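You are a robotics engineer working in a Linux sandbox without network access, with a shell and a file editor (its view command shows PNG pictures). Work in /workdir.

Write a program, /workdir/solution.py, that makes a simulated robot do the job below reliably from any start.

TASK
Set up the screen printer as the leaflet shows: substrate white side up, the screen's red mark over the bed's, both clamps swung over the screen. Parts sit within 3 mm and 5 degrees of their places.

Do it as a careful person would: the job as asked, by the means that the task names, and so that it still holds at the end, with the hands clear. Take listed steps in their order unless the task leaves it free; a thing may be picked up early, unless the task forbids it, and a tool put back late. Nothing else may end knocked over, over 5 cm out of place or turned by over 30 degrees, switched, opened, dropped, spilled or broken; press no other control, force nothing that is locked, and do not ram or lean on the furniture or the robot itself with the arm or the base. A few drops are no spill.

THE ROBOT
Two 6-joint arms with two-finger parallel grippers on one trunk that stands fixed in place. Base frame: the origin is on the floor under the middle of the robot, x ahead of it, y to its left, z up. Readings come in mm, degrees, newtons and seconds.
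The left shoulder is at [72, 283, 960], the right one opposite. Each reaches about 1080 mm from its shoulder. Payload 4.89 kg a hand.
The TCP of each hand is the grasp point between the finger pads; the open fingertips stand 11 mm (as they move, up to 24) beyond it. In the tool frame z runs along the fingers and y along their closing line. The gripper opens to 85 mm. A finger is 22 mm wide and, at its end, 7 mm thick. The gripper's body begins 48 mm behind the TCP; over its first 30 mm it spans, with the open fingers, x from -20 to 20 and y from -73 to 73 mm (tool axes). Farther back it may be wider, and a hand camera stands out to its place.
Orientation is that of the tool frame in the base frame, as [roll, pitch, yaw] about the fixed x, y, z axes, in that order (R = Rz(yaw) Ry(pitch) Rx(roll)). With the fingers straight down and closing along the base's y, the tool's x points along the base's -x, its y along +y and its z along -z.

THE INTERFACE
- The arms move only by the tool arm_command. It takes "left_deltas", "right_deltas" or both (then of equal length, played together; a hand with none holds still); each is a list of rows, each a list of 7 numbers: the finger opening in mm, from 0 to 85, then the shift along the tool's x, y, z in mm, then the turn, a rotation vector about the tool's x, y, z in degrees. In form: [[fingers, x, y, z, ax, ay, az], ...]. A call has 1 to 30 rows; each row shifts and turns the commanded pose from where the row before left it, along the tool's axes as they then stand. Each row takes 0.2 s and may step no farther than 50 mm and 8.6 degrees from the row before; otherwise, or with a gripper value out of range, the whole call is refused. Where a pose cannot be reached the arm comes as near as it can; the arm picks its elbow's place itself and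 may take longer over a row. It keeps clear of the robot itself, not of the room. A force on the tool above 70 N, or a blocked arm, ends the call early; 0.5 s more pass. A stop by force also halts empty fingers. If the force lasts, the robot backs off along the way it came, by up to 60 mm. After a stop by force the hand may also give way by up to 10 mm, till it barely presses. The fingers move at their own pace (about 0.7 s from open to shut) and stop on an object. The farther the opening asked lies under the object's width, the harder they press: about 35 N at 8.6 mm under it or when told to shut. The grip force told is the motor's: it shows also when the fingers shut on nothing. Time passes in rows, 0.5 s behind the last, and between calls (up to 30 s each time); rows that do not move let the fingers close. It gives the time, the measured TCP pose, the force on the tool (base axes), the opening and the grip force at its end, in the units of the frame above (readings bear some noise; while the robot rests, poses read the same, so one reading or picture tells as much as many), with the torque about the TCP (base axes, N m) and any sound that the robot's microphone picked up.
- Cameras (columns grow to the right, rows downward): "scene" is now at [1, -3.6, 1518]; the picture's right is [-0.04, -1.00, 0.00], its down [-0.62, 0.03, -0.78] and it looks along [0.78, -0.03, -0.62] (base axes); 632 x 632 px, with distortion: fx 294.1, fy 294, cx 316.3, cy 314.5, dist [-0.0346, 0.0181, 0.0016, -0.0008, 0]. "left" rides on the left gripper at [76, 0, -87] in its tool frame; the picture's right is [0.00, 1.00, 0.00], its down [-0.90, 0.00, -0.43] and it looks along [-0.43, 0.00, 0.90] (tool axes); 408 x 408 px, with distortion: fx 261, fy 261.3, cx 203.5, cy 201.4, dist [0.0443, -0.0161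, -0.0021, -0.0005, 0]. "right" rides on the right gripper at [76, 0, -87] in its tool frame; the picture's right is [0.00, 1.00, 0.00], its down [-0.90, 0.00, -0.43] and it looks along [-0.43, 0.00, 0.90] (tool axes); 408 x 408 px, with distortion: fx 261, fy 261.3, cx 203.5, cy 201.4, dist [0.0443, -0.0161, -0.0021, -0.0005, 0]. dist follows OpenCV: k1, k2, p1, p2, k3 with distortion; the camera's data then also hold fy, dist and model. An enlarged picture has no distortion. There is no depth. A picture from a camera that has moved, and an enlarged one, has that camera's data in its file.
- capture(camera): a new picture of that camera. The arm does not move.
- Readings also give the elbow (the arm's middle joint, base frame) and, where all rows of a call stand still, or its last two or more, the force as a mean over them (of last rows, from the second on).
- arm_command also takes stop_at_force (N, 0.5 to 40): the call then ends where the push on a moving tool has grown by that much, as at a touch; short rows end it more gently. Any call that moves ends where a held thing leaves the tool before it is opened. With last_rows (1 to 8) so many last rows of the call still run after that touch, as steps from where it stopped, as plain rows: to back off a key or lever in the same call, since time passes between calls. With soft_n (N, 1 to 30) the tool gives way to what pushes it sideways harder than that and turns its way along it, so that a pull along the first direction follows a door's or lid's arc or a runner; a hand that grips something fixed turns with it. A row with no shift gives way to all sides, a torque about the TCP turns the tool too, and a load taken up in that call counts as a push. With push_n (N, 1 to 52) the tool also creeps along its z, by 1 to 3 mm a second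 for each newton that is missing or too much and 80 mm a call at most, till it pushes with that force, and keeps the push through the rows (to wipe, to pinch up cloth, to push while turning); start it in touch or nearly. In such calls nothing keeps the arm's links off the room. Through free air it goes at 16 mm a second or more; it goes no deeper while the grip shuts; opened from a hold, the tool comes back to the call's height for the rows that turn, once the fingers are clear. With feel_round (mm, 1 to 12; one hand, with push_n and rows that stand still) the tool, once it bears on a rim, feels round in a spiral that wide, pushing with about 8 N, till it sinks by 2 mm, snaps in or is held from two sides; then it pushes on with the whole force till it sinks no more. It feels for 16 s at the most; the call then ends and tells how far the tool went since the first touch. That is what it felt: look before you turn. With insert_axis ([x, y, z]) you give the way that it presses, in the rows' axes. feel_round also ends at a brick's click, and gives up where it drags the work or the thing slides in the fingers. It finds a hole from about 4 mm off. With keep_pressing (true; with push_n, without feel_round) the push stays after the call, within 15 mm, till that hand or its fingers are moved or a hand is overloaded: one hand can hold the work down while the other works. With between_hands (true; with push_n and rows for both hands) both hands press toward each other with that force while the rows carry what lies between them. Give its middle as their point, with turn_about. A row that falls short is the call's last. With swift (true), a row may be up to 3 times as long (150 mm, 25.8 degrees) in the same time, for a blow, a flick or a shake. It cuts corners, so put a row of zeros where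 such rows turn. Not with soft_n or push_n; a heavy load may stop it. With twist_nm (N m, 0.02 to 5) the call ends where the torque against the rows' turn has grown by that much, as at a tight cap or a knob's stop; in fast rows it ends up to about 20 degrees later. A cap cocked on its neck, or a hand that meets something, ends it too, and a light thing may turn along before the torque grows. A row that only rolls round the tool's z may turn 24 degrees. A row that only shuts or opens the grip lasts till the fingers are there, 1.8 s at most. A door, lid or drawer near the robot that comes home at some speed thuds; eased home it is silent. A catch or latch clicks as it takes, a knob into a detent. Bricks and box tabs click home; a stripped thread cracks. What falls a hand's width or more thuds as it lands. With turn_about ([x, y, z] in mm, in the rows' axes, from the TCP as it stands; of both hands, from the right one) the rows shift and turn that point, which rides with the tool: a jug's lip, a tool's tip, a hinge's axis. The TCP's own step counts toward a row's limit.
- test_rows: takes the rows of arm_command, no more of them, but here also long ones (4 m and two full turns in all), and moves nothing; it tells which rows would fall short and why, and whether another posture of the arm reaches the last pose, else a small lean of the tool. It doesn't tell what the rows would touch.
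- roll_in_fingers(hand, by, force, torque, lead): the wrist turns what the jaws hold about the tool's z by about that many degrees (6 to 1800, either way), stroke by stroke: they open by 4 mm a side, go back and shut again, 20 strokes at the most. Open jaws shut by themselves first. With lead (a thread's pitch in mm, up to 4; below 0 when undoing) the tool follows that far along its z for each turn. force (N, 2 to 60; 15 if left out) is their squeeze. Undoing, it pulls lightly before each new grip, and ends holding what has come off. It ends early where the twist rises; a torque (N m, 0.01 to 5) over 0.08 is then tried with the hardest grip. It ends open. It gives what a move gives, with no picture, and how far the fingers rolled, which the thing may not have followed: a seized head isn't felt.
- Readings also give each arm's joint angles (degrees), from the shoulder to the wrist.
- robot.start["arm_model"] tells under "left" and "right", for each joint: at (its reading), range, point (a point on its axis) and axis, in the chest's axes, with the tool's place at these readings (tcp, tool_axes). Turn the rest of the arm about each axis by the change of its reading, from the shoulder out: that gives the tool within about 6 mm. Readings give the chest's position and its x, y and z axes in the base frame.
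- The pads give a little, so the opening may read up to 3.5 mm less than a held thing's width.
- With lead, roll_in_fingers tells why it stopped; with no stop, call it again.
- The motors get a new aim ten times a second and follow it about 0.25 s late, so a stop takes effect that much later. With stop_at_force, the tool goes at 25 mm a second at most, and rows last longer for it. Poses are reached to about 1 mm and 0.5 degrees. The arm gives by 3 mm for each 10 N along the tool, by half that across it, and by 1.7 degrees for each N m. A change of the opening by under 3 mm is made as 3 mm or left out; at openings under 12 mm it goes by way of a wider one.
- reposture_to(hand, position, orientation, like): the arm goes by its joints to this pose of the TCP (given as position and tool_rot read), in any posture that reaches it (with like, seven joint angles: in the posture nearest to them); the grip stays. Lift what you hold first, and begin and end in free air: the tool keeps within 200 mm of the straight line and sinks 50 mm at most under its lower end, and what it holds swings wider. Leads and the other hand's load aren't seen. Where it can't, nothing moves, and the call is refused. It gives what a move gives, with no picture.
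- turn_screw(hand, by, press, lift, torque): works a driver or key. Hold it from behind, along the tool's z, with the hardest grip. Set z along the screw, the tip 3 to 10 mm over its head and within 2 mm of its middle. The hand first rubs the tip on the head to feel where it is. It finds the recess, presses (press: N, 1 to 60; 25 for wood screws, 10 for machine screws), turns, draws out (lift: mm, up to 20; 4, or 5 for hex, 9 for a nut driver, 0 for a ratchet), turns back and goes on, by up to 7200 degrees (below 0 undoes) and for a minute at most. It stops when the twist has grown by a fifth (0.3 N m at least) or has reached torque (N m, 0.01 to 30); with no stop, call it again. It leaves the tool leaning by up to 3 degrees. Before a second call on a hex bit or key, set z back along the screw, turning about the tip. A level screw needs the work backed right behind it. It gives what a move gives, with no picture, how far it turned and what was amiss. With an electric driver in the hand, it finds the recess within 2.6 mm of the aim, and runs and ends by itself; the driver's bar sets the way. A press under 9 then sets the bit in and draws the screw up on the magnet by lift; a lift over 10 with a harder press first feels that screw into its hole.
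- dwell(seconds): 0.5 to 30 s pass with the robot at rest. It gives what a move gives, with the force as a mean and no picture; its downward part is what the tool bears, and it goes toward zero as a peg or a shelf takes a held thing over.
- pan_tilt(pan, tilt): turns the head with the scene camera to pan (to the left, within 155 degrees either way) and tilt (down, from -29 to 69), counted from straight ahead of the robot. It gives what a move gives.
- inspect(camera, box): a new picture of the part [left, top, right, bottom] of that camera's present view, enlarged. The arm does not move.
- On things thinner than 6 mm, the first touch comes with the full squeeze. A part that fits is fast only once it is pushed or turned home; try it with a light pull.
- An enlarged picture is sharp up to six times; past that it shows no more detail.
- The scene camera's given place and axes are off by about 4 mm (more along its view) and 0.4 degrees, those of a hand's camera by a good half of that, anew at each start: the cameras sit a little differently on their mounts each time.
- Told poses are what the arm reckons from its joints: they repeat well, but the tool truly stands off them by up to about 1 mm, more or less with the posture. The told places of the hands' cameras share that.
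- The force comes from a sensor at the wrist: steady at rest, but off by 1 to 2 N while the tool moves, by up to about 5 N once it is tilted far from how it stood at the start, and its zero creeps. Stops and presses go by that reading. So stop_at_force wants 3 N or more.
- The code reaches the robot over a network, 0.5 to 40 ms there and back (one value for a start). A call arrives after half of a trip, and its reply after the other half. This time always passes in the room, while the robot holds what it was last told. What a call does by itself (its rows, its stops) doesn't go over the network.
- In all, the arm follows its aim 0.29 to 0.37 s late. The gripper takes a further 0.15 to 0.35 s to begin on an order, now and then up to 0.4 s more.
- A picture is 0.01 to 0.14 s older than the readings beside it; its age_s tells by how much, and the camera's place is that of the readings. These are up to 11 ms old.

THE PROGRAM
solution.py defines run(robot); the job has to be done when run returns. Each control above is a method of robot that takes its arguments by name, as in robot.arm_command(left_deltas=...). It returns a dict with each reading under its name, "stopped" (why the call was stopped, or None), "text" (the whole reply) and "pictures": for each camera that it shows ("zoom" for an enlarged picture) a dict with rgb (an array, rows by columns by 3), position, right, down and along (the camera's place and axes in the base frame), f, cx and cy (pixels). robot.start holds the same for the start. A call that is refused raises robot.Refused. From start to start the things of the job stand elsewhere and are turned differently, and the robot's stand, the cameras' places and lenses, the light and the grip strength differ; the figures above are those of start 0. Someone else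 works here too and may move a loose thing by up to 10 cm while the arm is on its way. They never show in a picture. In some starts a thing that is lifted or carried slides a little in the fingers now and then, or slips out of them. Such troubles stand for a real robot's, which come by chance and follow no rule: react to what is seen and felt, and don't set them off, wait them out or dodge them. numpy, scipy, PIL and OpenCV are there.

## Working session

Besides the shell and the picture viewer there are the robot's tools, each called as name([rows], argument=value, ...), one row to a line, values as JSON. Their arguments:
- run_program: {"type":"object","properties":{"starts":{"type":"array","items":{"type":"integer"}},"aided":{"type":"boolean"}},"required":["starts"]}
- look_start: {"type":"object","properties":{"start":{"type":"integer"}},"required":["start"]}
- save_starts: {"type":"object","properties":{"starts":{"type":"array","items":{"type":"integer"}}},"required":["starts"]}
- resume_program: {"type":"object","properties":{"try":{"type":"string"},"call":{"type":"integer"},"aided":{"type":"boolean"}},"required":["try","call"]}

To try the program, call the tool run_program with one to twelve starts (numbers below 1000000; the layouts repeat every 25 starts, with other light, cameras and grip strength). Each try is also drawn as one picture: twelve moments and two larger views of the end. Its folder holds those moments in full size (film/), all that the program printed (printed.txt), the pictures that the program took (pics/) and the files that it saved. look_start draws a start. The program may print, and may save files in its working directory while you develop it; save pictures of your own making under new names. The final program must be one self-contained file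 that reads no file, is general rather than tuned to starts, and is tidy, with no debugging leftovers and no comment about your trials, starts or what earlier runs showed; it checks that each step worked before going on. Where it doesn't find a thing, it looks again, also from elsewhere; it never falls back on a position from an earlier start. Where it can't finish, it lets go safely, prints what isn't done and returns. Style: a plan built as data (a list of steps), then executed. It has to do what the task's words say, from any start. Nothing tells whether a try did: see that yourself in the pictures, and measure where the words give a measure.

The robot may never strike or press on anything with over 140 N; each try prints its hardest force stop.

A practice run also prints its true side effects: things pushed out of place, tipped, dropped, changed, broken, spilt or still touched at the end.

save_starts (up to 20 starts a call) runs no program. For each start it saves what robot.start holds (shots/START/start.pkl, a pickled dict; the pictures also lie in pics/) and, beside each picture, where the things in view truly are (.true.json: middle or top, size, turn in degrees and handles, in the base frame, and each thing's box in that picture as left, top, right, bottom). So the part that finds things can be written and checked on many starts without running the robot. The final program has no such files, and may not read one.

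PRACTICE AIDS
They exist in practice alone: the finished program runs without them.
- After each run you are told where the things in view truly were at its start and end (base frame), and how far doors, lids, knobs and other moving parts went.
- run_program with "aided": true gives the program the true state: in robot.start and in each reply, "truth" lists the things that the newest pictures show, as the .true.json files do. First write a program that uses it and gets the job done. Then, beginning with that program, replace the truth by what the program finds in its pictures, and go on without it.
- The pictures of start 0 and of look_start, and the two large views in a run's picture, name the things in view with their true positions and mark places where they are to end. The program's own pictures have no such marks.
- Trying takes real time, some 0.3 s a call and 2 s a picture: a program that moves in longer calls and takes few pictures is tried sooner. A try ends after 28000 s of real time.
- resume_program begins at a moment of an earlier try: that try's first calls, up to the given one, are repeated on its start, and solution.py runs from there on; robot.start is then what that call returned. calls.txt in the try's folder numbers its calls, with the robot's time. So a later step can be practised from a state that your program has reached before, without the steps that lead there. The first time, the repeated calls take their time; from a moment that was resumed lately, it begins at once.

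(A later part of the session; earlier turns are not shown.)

```bash
cd /workdir && ls dev dev/src && wc -l dev/src/*.py && cat dev/build.sh && cat dev/src/00* dev/src/10_geometry.py dev/src/20_models.py
```

```text
dev:
ba.py
build.sh
c6.npy
crop.py
cs.pkl
dcam.py
drop.py
e1.py
e2.py
e3.py
e4.py
ed.py
good_v1.py
h.py
hs.py
m.png
m2.png
m3.png
mc.py
meas.py
meas2.py
meas3.py
mont.py
mounts.py
ov.py
ov0.png
ov1.png
paint.py
plan0.py
plan1.py
show.py
slips.py
sol.py
src
src_v1
stat.py
t1.py
t2.py
t3.py
t4.py
t5.py
t6.py
t7.py
t8.py
t9.py
th.py
tl.py
tr.sh
tum.py
tv.py
xlib.py

dev/src:
10_geometry.py
20_models.py
30_vision.py
35_tumbled.py
40_arm.py
50_bench.py
60_planner.py
70_handling.py
80_job.py
  128 dev/src/10_geometry.py
  161 dev/src/20_models.py
  206 dev/src/30_vision.py
  130 dev/src/35_tumbled.py
  163 dev/src/40_arm.py
  284 dev/src/50_bench.py
  136 dev/src/60_planner.py
  161 dev/src/70_handling.py
  134 dev/src/80_job.py
 1503 total
#!/bin/bash
# build.sh [harness]: dev/sol.py is the clean program; solution.py is that, plus a harness if one is named
cd /workdir; cat dev/src/*.py > dev/sol.py; cp dev/sol.py solution.py
if [ -n "$1" ]; then printf '\n\n' >> solution.py; cat "$@" >> solution.py; fi
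"""Sets up the screen printer as its leaflet shows.

The job is a list of steps (PLAN). Things are found by matching their edges in
the pictures; a part is measured once more in the fingers, lowered by feel, and
looked at in its place before the next step begins. Units: mm, degrees, newtons.
"""
from dataclasses import dataclass, field
from functools import lru_cache
from itertools import chain, islice, product

import cv2
import numpy as np
from scipy.spatial.transform import Rotation


# ---------------------------------------------------------------- geometry

UP = np.array([0.0, 0.0, 1.0])


def frame(position=(0, 0, 0), yaw=0.0, lean=0.0):
    """A 4x4 pose: turned about z, then its x axis raised by `lean`."""
    c, s = np.cos(np.radians(yaw)), np.sin(np.radians(yaw))
    a, b = np.cos(np.radians(lean)), np.sin(np.radians(lean))
    return np.array([[c * a, -s, -c * b, position[0]],
                     [s * a, c, -s * b, position[1]],
                     [b, 0, a, position[2]],
                     [0, 0, 0, 1.0]])


def nudge(change):
    """The pose made of a shift change[:3] and a rotation vector change[3:]."""
    pose = frame(change[:3])
    pose[:3, :3] = cv2.Rodrigues(np.radians(np.array(change[3:6], float)))[0]
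    return pose


def change_of(pose):
    """The inverse of `nudge`."""
    return np.r_[pose[:3, 3], Rotation.from_matrix(pose[:3, :3]).as_rotvec(degrees=True)]


def inverse(pose):
    return np.linalg.inv(pose)


def apply(pose, points):
    return np.asarray(points, float) @ pose[:3, :3].T + pose[:3, 3]


def raised(pose, height):
    return frame((0, 0, height)) @ pose


def drawn_back(hand, height):
    """A hand lifted as steeply as it can be without a shift along its closing line."""
    return frame(height * unit(UP - hand[2, 1] * hand[:3, 1])) @ hand


def heading(pose):
    return np.degrees(np.arctan2(-pose[0, 1], pose[1, 1]))


def slant(pose):
    return np.degrees(np.arccos(np.clip(pose[2, 2], -1, 1)))


def twist(a, b):
    """The angle between two poses."""
    return np.linalg.norm(change_of(inverse(a) @ b)[3:])


def apart(a, b):
    """Horizontal distance between two poses."""
    return np.linalg.norm(a[:2, 3] - b[:2, 3])


def wrap(angle, period=360.0):
    return (angle + period / 2) % period - period / 2


def dot(a, b):
    return (a * b).sum(-1)


def unit(vectors):
    return vectors / (np.linalg.norm(vectors, axis=-1, keepdims=True) + 1e-9)


def block(length, width, bottom, top, at=(0, 0), corner=0.0):
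    """An upright solid: centre, half sizes and corner radius."""
    return [*at, (bottom + top) / 2, length / 2, width / 2, (top - bottom) / 2, corner]


def post(radius, bottom, top, at=(0, 0)):
    return block(2 * radius, 2 * radius, bottom, top, at, radius)


def distance(points, bodies):
    """Signed distance of points to the nearest of the bodies, each (pose, solids)."""
    points = np.asarray(points, float)
    nearest = np.full(points.shape[:-1], 1e3)
    for pose, solids in bodies:
        x, y, z = np.moveaxis((points - pose[:3, 3]) @ pose[:3, :3], -1, 0)
        for cx, cy, cz, hx, hy, hz, corner in solids:
            dx, dy = abs(x - cx) - hx + corner, abs(y - cy) - hy + corner
            side = np.hypot(dx.clip(0), dy.clip(0)) + np.maximum(dx, dy).clip(max=0) - corner
            top = abs(z - cz) - hz
            gap = np.hypot(side.clip(0), top.clip(0)) + np.maximum(side, top).clip(max=0)
            nearest = np.minimum(nearest, gap)
    return nearest


def skin(solids):
    """Points spread over the surfaces of solids."""
    points = []
    for solid in solids:
        centre, half, corner = np.array(solid[:3]), np.array(solid[3:6]), solid[6]
        spacing = np.clip(half.max() / 2.5, 5.5, 16)
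        axes = [np.linspace(-h, h, int(np.ceil(2 * h / spacing)) + 1) for h in half]
        grid = np.stack(np.meshgrid(*axes), -1).reshape(-1, 3)
        grid = grid[np.isclose(abs(grid), half).any(1)]
        if corner:
            grid[:, :2] /= (np.linalg.norm(grid[:, :2], axis=1, keepdims=True) / corner).clip(1)
        points.append(grid + centre)
    return np.vstack(points)


# ------------------------------------------------------ what the things are

# How the inside of an edge differs from its outside, as weights on log R, G, B.
ANY, LIGHT, DARK = (0, 0, 0), (.5, .5, .5), (-.5, -.5, -.5)
RED, GREEN, BLUE, WARM = (1, -1, 0), (-1, 1, 0), (-1, 0, 1), (1, 0, -1)


@dataclass
class Edge:
    """An outline: its points, their outward normals and directions, and the tone inside it."""
    points: np.ndarray
    normals: np.ndarray
    ways: np.ndarray
    tone: tuple


def outline(flat, normals, z, tone, places):
    points = np.vstack([np.c_[flat + place, np.full(len(flat), z)] for place in places])
    normals = np.tile(np.c_[normals, np.zeros(len(flat))], (len(places), 1))
    return Edge(points, normals, np.cross(UP, normals), tone)


def rectangle(length, width, z, tone, places=((0, 0),), spacing=3.0):
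    flat, normals = [], []
    for normal, reach, side in (((1, 0), length, width), ((0, 1), width, length)):
        span = max(side / 2 - 1.5, 0)
        for along in np.linspace(-span, span, max(int(side / spacing), 7)):
            for outward in (np.array(normal), -np.array(normal)):
                flat.append(outward * reach / 2 + along * np.array(normal[::-1]))
                normals.append(outward)
    return outline(np.array(flat), np.array(normals), z, tone, places)


def circle(radius, z, tone, places=((0, 0),), count=24):
    angles = np.linspace(0, 2 * np.pi, count, endpoint=False)
    normals = np.c_[np.cos(angles), np.sin(angles)]
    return outline(normals * radius, normals, z, tone, places)


@dataclass
class Paint:
    """Points inside a coloured part, and how strong its tone is at the least."""
    points: np.ndarray
    tone: tuple
    least: float


@dataclass(frozen=True)
class Hold:
    """A way to pinch a thing: fingers at `at`, closing across the `yaws`."""
    width: float
    low: float                  # height of the fingertips
    top: float                  # the pads bear up to this height
    yaws: tuple
    play: float = 6.0           # how far to either side of `at` the fingers may sit
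    at: tuple = (0, 0)
    cost: float = 0.0


@dataclass(eq=False)
class Model:
    """A thing's shape, from the middle of its underside."""
    name: str
    solids: list
    edges: list
    symmetry: float = 360.0     # 0: round
    holds: list = field(default_factory=list)
    marks: list = None          # the sharpest edges, if they differ from `edges`
    paint: Paint = None
    prints: list = ()           # outlines on upper faces that are no edges of the solids
    rests: tuple = ()           # how it can lie: turned by a yaw, then tipped by an angle
    leeway: float = 14.0        # how far from where it is expected a close look seeks it

    def __post_init__(self):
        self.marks = self.marks or self.edges
        self.skin = skin(self.solids)
        self.radius = np.linalg.norm(self.skin[:, :2], axis=1).max()
        self.height = self.skin[:, 2].max()
        self.middle = UP * self.height / 2


AROUND, ALONG, ACROSS = tuple(range(0, 360, 15)), (0, 180), (90, 270)
PINS = ((54, 62), (54, -62), (-54, 62), (-54, -62))
PIVOTS = {'left': (0, 92), 'right': (0, -92)}
SLOT, RING = (94, 20), (88, -92)
NEST_HOLES = [(x, y) for x in (-12, 0, 12) for y in (-12, 0, 12)]
BED_THICKNESS = 16.0            # the bed's frame lies in its top, at the nest's middle

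BED = Model(
    'printer bed',
    [block(188, 236, -BED_THICKNESS, 0, (19, 0)), block(20, 86, 0, 6, SLOT), post(21, 0, 6, RING)]
    + [post(3, 0, 35, pin) for pin in PINS] + [post(8, 0, 37, pivot) for pivot in PIVOTS.values()],
    [rectangle(187, 236, 0, GREEN, [(19.5, 0)], 8), rectangle(8, 40, 0, RED, [(-69, 0)]),
     rectangle(57.5, 81.5, 2, ANY, spacing=6), rectangle(17.5, 83.5, 6, ANY, [SLOT], 6),
     circle(20, 6, ANY, [RING])],
    marks=[circle(2, 35, LIGHT, PINS, 16), circle(3.9, 0, ANY, count=16),
           rectangle(8.4, 40, 0, RED, [(-69, 0)], 2),
           circle(4.4, 0, ANY, [(-63, 108), (-63, -108)], 12)])
TABLE = Model('table', [block(900, 1200, -30, 0)], [])
LEAFLET = Model(
    'leaflet',
    [block(200, 450, 15 * step, 15 * step + 15, (100 + 5.4 * step, 0)) for step in range(18)],
    [outline(np.c_[np.zeros(70), np.linspace(-208, 208, 70)], np.tile((-1, 0), (70, 1)), 0,
             (0, .5, 1), [(-1, 0)])])
CLAMP = Model(
    'swing clamp',
    [block(46, 14, 37, 43, (-11, 0)), block(40, 8, 43, 61, (-8, 0))],
    [rectangle(39, 7.5, 60.3, ANY, [(-8, 0)], 2)],
    holds=[Hold(8, 47, 61, ALONG, at=(-8, 0))], leeway=2.0)
NEST = Model(
    'vacuum nest',
    [block(78, 54, 0, 10)] + [block(48, 2.5, 10, 13, (0, y)) for y in (-22.75, 22.75)]
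    + [block(2.5, 48, 10, 13, (x, 0)) for x in (-22.75, 22.75)],
    [rectangle(77, 53, 10, LIGHT), rectangle(43, 43, 10, LIGHT), rectangle(48, 48, 10, DARK),
     circle(1.15, 10, DARK, NEST_HOLES, 8)],
    180, [Hold(54, 4, 10, ALONG, 20), Hold(78, 4, 10, ACROSS, 16, cost=6)],
    [rectangle(77, 53, 10, ANY), circle(1.15, 10, DARK, NEST_HOLES, 8)],
    rests=((0, 0), (0, 0), (0, 180), (0, 90), (90, 90)))
SUBSTRATE = Model(
    'substrate',
    [block(42, 42, 0, 10)],
    [rectangle(38, 38, 10.5, LIGHT, spacing=2), rectangle(41.5, 41.5, 9.5, ANY)],
    90, [Hold(42, 4, 10, ALONG + ACROSS, 10)],
    [rectangle(38, 38, 10.5, LIGHT, spacing=1.5)],
    prints=[rectangle(38, 38, 10.5, ANY, spacing=1.5)], rests=((0, 0), (0, 180), (0, 90)))
SPACER = Model(
    'spacer',
    [post(8, 0, 22)],
    [circle(7.55, 22, LIGHT, count=36), circle(3.75, 22, DARK)],
    0, [Hold(16, 8, 22, AROUND)],
    paint=Paint(np.vstack([circle(5.7, z, ANY, count=12).points for z in (5, 12, 19)]), WARM, 0.6),
    prints=[circle(3.75, 22, ANY, count=36)], rests=((0, 0), (0, 90), (0, 90)))
SCREEN = Model(
    'screen',
    [block(16, 140, 0, 14, (x, 0)) for x in (-54, 54)]
    + [block(92, 16, 0, 14, (0, y)) for y in (-62, 62)] + [block(92, 108, 0, 1)],
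    [rectangle(123.4, 139.2, 14, ANY, spacing=8), rectangle(92, 108, 14, ANY, spacing=8),
     rectangle(12, 40, 14, RED, [(-54, 0)]), rectangle(72, 80, 1.3, BLUE, spacing=5)],
    360, [Hold(16, 4, 14, ACROSS, 24, (x, 0)) for x in (-54, 54)]
    + [Hold(16, 4, 14, ALONG, 20, (0, y), 3) for y in (-62, 62)],
    [rectangle(123.4, 139.2, 14, ANY, spacing=6), rectangle(92, 108, 14, ANY, spacing=6),
     rectangle(12, 40, 14, RED, [(-54, 0)]), rectangle(72, 80, 1.3, BLUE),
     circle(3.75, 14, DARK, PINS, 16)],
    prints=[rectangle(12, 40, 14, ANY, [(-54, 0)], 2), rectangle(72, 80, 1.3, ANY, spacing=5)],
    rests=((0, 0), (0, 0), (0, 0), (0, 180)))
SQUEEGEE = Model(
    'squeegee',
    [block(80, 14, 0, 20), block(72, 6, 20, 32)],
    [rectangle(72, 6, 32, ANY), rectangle(72, 6, 20, WARM), rectangle(79, 13.5, 20, LIGHT)],
    180, [Hold(14, 8, 20, ALONG, 16), Hold(80, 8, 20, ACROSS, cost=10)],
    paint=Paint(np.array([(x, 0, z) for x in range(-33, 34, 6) for z in (22, 26, 30)]), RED, 0.27),
    rests=((0, 0), (90, 90), (90, 90)))
POT = Model(
    'paste pot',
    [post(18, 0, 27), post(19, 27, 37)],
    [circle(18.5, 36.7, ANY, count=48)],
    0, [Hold(38, 20, 37, AROUND)],
    paint=Paint(np.vstack([circle(14, z, ANY, count=12).points for z in (28, 33)]), BLUE, 0.35),
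    rests=((0, 0), (0, 90), (0, 90), (0, 180)))

cat: 'dev/src/00*': No such file or directory
```

```bash
cd /workdir && cat dev/src/30_vision.py dev/src/35_tumbled.py
```

```text
# ------------------------------------------------------------------ vision

BEVEL = 0.55                    # a bevelled edge may show this far from its model


def camera_pose(picture):
    pose = frame(picture['position'])
    axes = np.array([picture['right'], picture['down'], picture['along']]).T
    pose[:3, :3] = Rotation.from_matrix(axes).as_matrix()
    return pose


class View:
    """An undistorted picture and the pose of its camera (x right, y down, z along)."""

    def __init__(self, picture, pose):
        self.pose = pose
        self.f, self.centre = picture['f'], np.array([picture['cx'], picture['cy']])
        self.rgb = cv2.GaussianBlur(picture['rgb'].astype(np.float32), (0, 0), 0.7)
        self.size = len(self.rgb)
        self.gripper = []

    def local(self, points):
        return (points - self.pose[:3, 3]) @ self.pose[:3, :3]

    def pixels(self, local):
        return local[..., :2] / local[..., 2:].clip(1) * self.f + self.centre

    def project(self, points):
        return self.pixels(self.local(points))

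    def shows(self, pixels, margin=3):
        return ((pixels > margin) & (pixels < self.size - 1 - margin)).all(-1)

    def sample(self, pixels):
        return cv2.remap(self.rgb, pixels.astype(np.float32), None, cv2.INTER_LINEAR,
                         borderMode=cv2.BORDER_REPLICATE)

    def in_sight(self, points, bodies):
        """Which points lie in the picture, hidden neither by bodies nor by the gripper."""
        steps = np.r_[1.5:12:1.5, 12:70:3, 70:220:5]
        rays = points[:, None] + unit(self.pose[:3, 3] - points)[:, None] * steps[:, None]
        ahead = self.local(rays)[..., 2] > 30
        hidden = (distance(rays, bodies) < -0.4) | (distance(rays, self.gripper) < 1.5)
        return self.shows(self.project(points)) & ~(hidden & ahead).any(1)


def zoom(robot, camera, lens, pose, point, radius):
    """Takes an enlarged picture of a ball round a point, with a camera that stands at pose."""
    local, size = apply(inverse(pose), point), len(lens['rgb'])
    half = np.clip(lens['f'] * radius * np.linalg.norm(local) / local[2] ** 2, size / 12, size / 2)
    middle = (local[:2] / local[2] * lens['f'] + (lens['cx'], lens['cy'])).clip(half, size - half)
    box = [int(edge) for edge in (*(middle - half), *(middle + half))]
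    return View(robot.inspect(camera=camera, box=box)['pictures']['zoom'], pose)


def edge_fields(view, grid, z, tone, cell):
    """Two maps of edge direction in the level plane at z, with contrast evened out."""
    pixels = view.project(np.dstack([grid, np.full(grid.shape[:2], z)]))
    logs = cv2.GaussianBlur(np.log(view.sample(pixels) + 12), (0, 0), 0.7)
    gx, gy = np.gradient(logs, axis=(0, 1))
    if tone == ANY:
        xx, yy, xy = (gx * gx).mean(2), (gy * gy).mean(2), (gx * gy).mean(2)
        fields = np.dstack([xx - yy, 2 * xy]) / (xx + yy + 0.035 ** 2)[..., None]
    else:
        fields = -np.dstack([gx @ tone, gy @ tone])
        fields /= np.sqrt((fields ** 2).sum(2, keepdims=True) + 0.05 ** 2)
    fields = (fields * view.shows(pixels)[..., None]).astype(np.float32)
    return cv2.GaussianBlur(fields, (0, 0), 0.4 * cell)[::cell, ::cell]


def propose(view, model, centre, extent, count, yaws=None):
    """The likeliest upright poses of a model within `extent` (x, y) of `centre`."""
    cell = int(np.clip(round(model.radius / 25), 1, 4))
    rim = int(model.radius / cell) + 2
    xs, ys = (centre[i] + np.arange(-e, e + 1.0)
              for i, e in enumerate((np.ceil(np.array(extent) / cell) + rim) * cell))
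    grid = np.stack(np.meshgrid(xs, ys, indexing='ij'), -1)
    fields = [edge_fields(view, grid, centre[2] + edge.points[0, 2], edge.tone, cell)
              for edge in model.edges]
    if yaws is None:
        yaws = np.arange(0, model.symmetry or 1, 4.0)
    scores = np.zeros((len(yaws),) + fields[0].shape[:2], np.float32)
    for score, yaw in zip(scores, yaws):
        turn = frame(yaw=yaw)
        for edge, maps in zip(model.edges, fields):
            i, j = (np.round(apply(turn, edge.points)[:, :2] / cell).astype(int) + rim).T
            nx, ny = apply(turn, edge.normals)[:, :2].T
            weights = (nx * nx - ny * ny, 2 * nx * ny) if edge.tone == ANY else (nx, ny)
            for k in range(2):
                kernel = np.zeros((2 * rim + 1, 2 * rim + 1), np.float32)
                np.add.at(kernel, (i, j), weights[k])
                score += cv2.filter2D(maps[..., k], -1, kernel)
    scores = scores[:, rim:-rim, rim:-rim]
    best, turned = scores.max(0), scores.argmax(0)
    spots = grid[::cell, ::cell][rim:-rim, rim:-rim]
    poses = []
    for _ in range(count):
        peak = np.unravel_index(best.argmax(), best.shape)
        if best[peak] <= 0:
            break
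        poses.append(frame((*spots[peak], centre[2]), yaws[turned[peak]]))
        best[np.linalg.norm(spots - spots[peak], axis=2) < max(8, model.radius / 4)] = 0
    return poses


class Matcher:
    """Finds the visible edges of a model in a view, near where a pose puts them."""

    def __init__(self, view, model, edges, pose, bodies=()):
        rows = np.vstack([np.stack(np.broadcast_arrays(e.points, e.normals, e.ways, e.tone), 1)
                          for e in edges])
        seen = view.in_sight(apply(pose, rows[:, 0]), [(pose, model.solids), *bodies])
        self.view, self.share = view, seen.mean()
        self.points, self.normals, self.ways, self.tones = rows[seen].swapaxes(0, 1)

    def match(self, pose, reach):
        """Looks for each edge point up to `reach` mm to either side."""
        view, world = self.view, apply(pose, self.points)
        pixels = view.project(world)
        along = unit(view.project(apply(pose, self.points + 0.1 * self.ways)) - pixels)
        across = along[:, ::-1] * [1, -1]
        outward = view.project(apply(pose, self.points + 0.1 * self.normals)) - pixels
        across *= np.where((outward * across).sum(1) < 0, -1, 1)[:, None]
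        self.scale = view.f / view.local(world)[:, 2].clip(20)
        slopes = np.linspace(-1, 1, 33)
        offsets = slopes * (reach * self.scale[:, None] + 1)
        line = pixels[:, None] + offsets[..., None] * across[:, None]
        inner, outer = (sum(view.sample(line + (side * across + k * along)[:, None])
                            for k in (-1, 0, 1)) / 3 for side in (-0.9, 0.9))
        contrast = np.log(inner + 12) - np.log(outer + 12)
        fitting = (contrast * self.tones[:, None]).sum(2) >= 0.015 * self.tones.any(1)[:, None]
        strength = np.linalg.norm(inner - outer, axis=2)
        peak = np.zeros_like(fitting)
        peak[:, 1:-1] = (strength[:, 1:-1] >= strength[:, :-2]) & (strength[:, 1:-1] > strength[:, 2:])
        merit = strength * (1 - 0.5 * slopes ** 2) * (peak & fitting)
        rows, best = np.arange(len(pixels)), merit.argmax(1)
        self.found = (merit[rows, best] > 6) & (np.linalg.norm(contrast[rows, best], axis=1) > 0.09)
        self.target, self.across = line[rows, best], across

    def misses(self, pose, camera=None):
        """How far (mm) the edges found lie from the model's."""
        camera = self.view.pose if camera is None else camera
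        pixels = self.view.pixels(apply(inverse(camera) @ pose, self.points))
        return (((pixels - self.target) * self.across).sum(1) / self.scale)[self.found]

    def quality(self, pose):
        """The share of the visible edge points that the picture bears out."""
        allowed = (0.25 + 0.5 / self.scale).clip(BEVEL)[self.found]
        return (abs(self.misses(pose)) < allowed).sum() / len(self.points)


def solve(misses, x, spread, noise):
    """Robust least squares; `spread` tells how far each unknown may lie from zero."""
    spread = np.asarray(spread, float)
    free = np.flatnonzero(spread)
    x = x.copy()
    for _ in range(3):
        now = misses(x)
        slope = np.array([(misses(x + 0.01 * np.eye(len(x))[i]) - now) / 0.01 for i in free])
        weights = 1 / (1 + (now / noise) ** 2) / (3 * noise) ** 2
        normal = (slope * weights) @ slope.T + np.diag(spread[free] ** -2)
        x[free] -= np.linalg.solve(normal, (slope * weights) @ now + x[free] / spread[free] ** 2)
    return x


def fit(view, model, edges, pose, spread, reaches, bodies=(), axes=None):
    """Moves a pose, along its own or the given axes, onto the edges. Gives pose and quality."""
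    matcher = Matcher(view, model, edges, pose, bodies)
    if matcher.share < 0.2:
        return pose, 0.0
    axes = pose if axes is None else axes
    rest, x = inverse(axes) @ pose, np.zeros(6)
    for reach in reaches:
        matcher.match(axes @ nudge(x) @ rest, reach)
        x = solve(lambda y: matcher.misses(axes @ nudge(y) @ rest), x, spread, reach / 4)
    pose = axes @ nudge(x) @ rest
    return pose, matcher.quality(pose) * min(1.0, matcher.share / 0.35)


def painted(view, model, pose):
    """Whether the picture shows the model's colour where the pose puts it."""
    if model.paint is None:
        return True
    colours = view.sample(view.project(apply(pose, model.paint.points))[None])[0]
    return np.percentile(np.log(colours + 12) @ model.paint.tone, 75) > model.paint.least


def refit(view, model, pose, bodies=(), loose=0.0):
    """Fits a thing that stands upright near pose; its height may be `loose` mm off."""
    spread = (20, 20, loose, loose / 3, loose / 3, 20 if model.symmetry else 0)
    pose, quality = fit(view, model, model.edges, pose, spread, (3.0, 1.5, 1.0), bodies)
    return pose, quality * painted(view, model, pose)


def detect(view, model, centre, extent, count=4, bodies=(), yaws=None, loose=0.0):
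    """Upright poses of a model in a view with their qualities, the best first."""
    found = [refit(view, model, pose, bodies, loose)
             for pose in propose(view, model, centre, extent, count, yaws)]
    return sorted(found, key=lambda sighting: -sighting[1])


def best_of(sightings):
    return max(sightings, key=lambda sighting: sighting[1], default=(None, 0.0))



# ------------------------------------------- parts that lie any which way

DIRECTIONS = np.arange(0, 180, 15)


@lru_cache(maxsize=None)
def ridges(model):
    """Points on all edges of a model: place, direction, both faces' normals, and sharpness."""
    rows, axes, spacing = [], np.eye(3), model.radius / 6
    for solid in model.solids:
        centre, half = np.array(solid[:3]), np.array(solid[3:6])
        if solid[6]:
            for angle in np.arange(0, 360, 15):
                left, out, right = (frame(yaw=angle + k)[:3, 0] for k in (-7.5, 0, 7.5))
                rim = centre + half * out
                rows += [(rim + half * end, np.cross(UP, out), out, end, 1) for end in (UP, -UP)]
                rows += [(rim + half * UP * k, UP, left, right, 0)
                         for k in np.linspace(-0.8, 0.8, int(half[2] / 2))]
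            continue
        for i, first, second in product(range(3), (-1, 1), (-1, 1)):
            along, a, b = axes[i], first * axes[i - 1], second * axes[i - 2]
            count = int(2 * half[i] / spacing)
            rows += [(centre + half * (a + b + along * ((2 * k + 1) / count - 1)), along, a, b, 1)
                     for k in range(count)]
    outside = [(frame(), model.solids)]
    rows = [row for row in rows
            if min(distance(row[0] + np.array([row[2] - row[3] / 4, row[3] - row[2] / 4]), outside)) > 0.4]
    for edge in model.prints:
        rows += [(point, np.cross(UP, normal), UP, UP, 1)
                 for point, normal in zip(edge.points[::3], edge.normals[::3])]
    return [np.array(column, np.float32) for column in zip(*rows)]


def flanks(model, eye):
    """The edges below a model's upper faces that show from an eye in the model's frame."""
    points, ways, first, second, sharp = ridges(model)
    a, b = (dot(eye - points, normals) > 0 for normals in (first, second))
    shown = np.where(sharp, a | b, a ^ b) & (np.maximum(first, second)[:, 2] < 0.5)
    return Edge(points[shown], (first + second)[shown], ways[shown], ANY)


class EdgeMap:
    """How far each pixel of a view lies from the next edge, for each direction of edges."""

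    def __init__(self, view):
        logs = cv2.GaussianBlur(np.log(view.rgb + 12), (0, 0), 1.0)
        gy, gx = np.gradient(logs, axis=(0, 1))
        channel = (gx ** 2 + gy ** 2).argmax(2)[..., None]
        gx, gy = (1000 * np.take_along_axis(g, channel, 2)[..., 0] for g in (gx, gy))
        edges = cv2.Canny(gx.astype(np.int16), gy.astype(np.int16), 18, 36, L2gradient=True) > 0
        runs = np.degrees(np.arctan2(gy, gx)) + 90
        self.view, self.gaps = view, np.stack([
            cv2.distanceTransform(np.uint8(~edges | (abs(wrap(runs - way, 180)) > 16)), cv2.DIST_L2, 3)
            for way in DIRECTIONS])

    def support(self, model, poses, slack):
        """For each pose, how many of its edge points are borne out, and how many should show."""
        points, ways, first, second, sharp = ridges(model)
        local = (inverse(self.view.pose) @ poses).astype(np.float32)
        x, y, z = np.moveaxis(local[:, :3, :3] @ points.T + local[:, :3, 3:], 1, 0)
        dx, dy, dz = np.moveaxis(local[:, :3, :3] @ ways.T, 1, 0)
        eye = -np.einsum('nij,ni->nj', local[:, :3, :3], local[:, :3, 3])
        a, b = (eye @ normals.T > dot(points, normals) for normals in (first, second))
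        dx, dy = dx - dz * x / z, dy - dz * y / z
        shown = np.where(sharp, a | b, a ^ b) * np.hypot(dx, dy).clip(max=1)
        way = np.rint(np.degrees(np.arctan2(dy, dx)) / 15).astype(int) % len(DIRECTIONS)
        column, row = (np.rint(k / z * self.view.f + centre).astype(int).clip(0, self.view.size - 1)
                       for k, centre in zip((x, y), self.view.centre))
        gap = self.gaps[way, row, column] * z / self.view.f
        return dot(shown, 1 / (1 + (gap / slack) ** 2)), shown.sum(1)


def jolted(model, poses, spread, random):
    """Poses shifted and turned at random about the model's middle, along the base's axes."""
    change = random.normal(size=(len(poses), 6)) * spread * random.uniform(0.2, 1, (len(poses), 1))
    turn = Rotation.from_rotvec(change[:, 3:], degrees=True).as_matrix()
    moved = poses.copy()
    moved[:, :3, :3] = turn @ poses[:, :3, :3]
    moved[:, :3, 3] += change[:, :3] + (poses - moved)[:, :3, :3] @ model.middle
    return moved


def climb(views, model, poses, freedom, coarse):
    """Lets guesses wander onto the edges in all views; gives the best one and its quality."""
    maps, random = [EdgeMap(view) for view in views], np.random.default_rng(0)

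    def merit(guesses, slack):
        found, shown = sum(np.array(edges.support(model, guesses, slack)) for edges in maps)
        return found - 0.4 * shown, found / shown

    count = 400
    for slack in np.geomspace(coarse, 0.6, 30):
        poses = poses[np.argsort(-merit(poses, slack)[0])[:count]]
        spread = slack * np.array(freedom) * np.repeat([1, 60 / model.radius], 3)
        tries = np.concatenate([poses] + [jolted(model, poses, spread, random) for _ in range(10)])
        best = merit(tries, slack)[0].reshape(11, -1).argmax(0)
        poses = tries.reshape(11, -1, 4, 4)[best, np.arange(len(poses))]
        count = int(count * 0.93)
    merits, qualities = merit(poses, 0.8)
    return poses[merits.argmax()], qualities[merits.argmax()]


def resting(model, axes, tip):
    """The pose of a part over the origin when it lies tipped about the y of `axes`."""
    turned = frame(lean=tip) @ inverse(axes)
    x, _, z = apply(turned, model.skin).T
    return frame((-(x.min() + x.max()) / 2, 0, -z.min())) @ turned


def find_tumbled(views, model, foot, eye, floors):
    """The pose of a part that the eye sees in front of `foot`, however it lies."""
    random, count = np.random.default_rng(0), 12000
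    turns = np.array([resting(model, frame(yaw=yaw), tip) for yaw, tip in model.rests])
    poses = turns[random.integers(len(turns), size=count)]
    middles = poses[:, :3, :3] @ model.middle + poses[:, :3, 3]
    propped = random.random(count) < 0.5
    heights = random.choice(floors, count) + middles[:, 2] + propped * random.uniform(0, 25, count)
    spots = foot + (eye - foot) * (heights / (eye - foot)[2])[:, None]
    spots[:, :2] += random.normal(size=(count, 2)) * (3 + model.radius / 8)
    tilts = random.normal(size=(count, 3)) * (14, 14, 0) * propped[:, None]
    spins = random.uniform(0, 360, (count, 1)) * UP
    turned = Rotation.from_rotvec(tilts, degrees=True) * Rotation.from_rotvec(spins, degrees=True)
    poses[:, :3, :3] = turned.as_matrix() @ poses[:, :3, :3]
    poses[:, :3, 3] = spots - poses[:, :3, :3] @ model.middle
    pose, quality = climb(views, model, poses, np.ones(6), 1.5 + model.radius / 20)
    if not model.symmetry:
        pose = pose @ frame(yaw=np.degrees(np.arctan2(pose[2, 1], pose[2, 0])))
    return pose, quality
```

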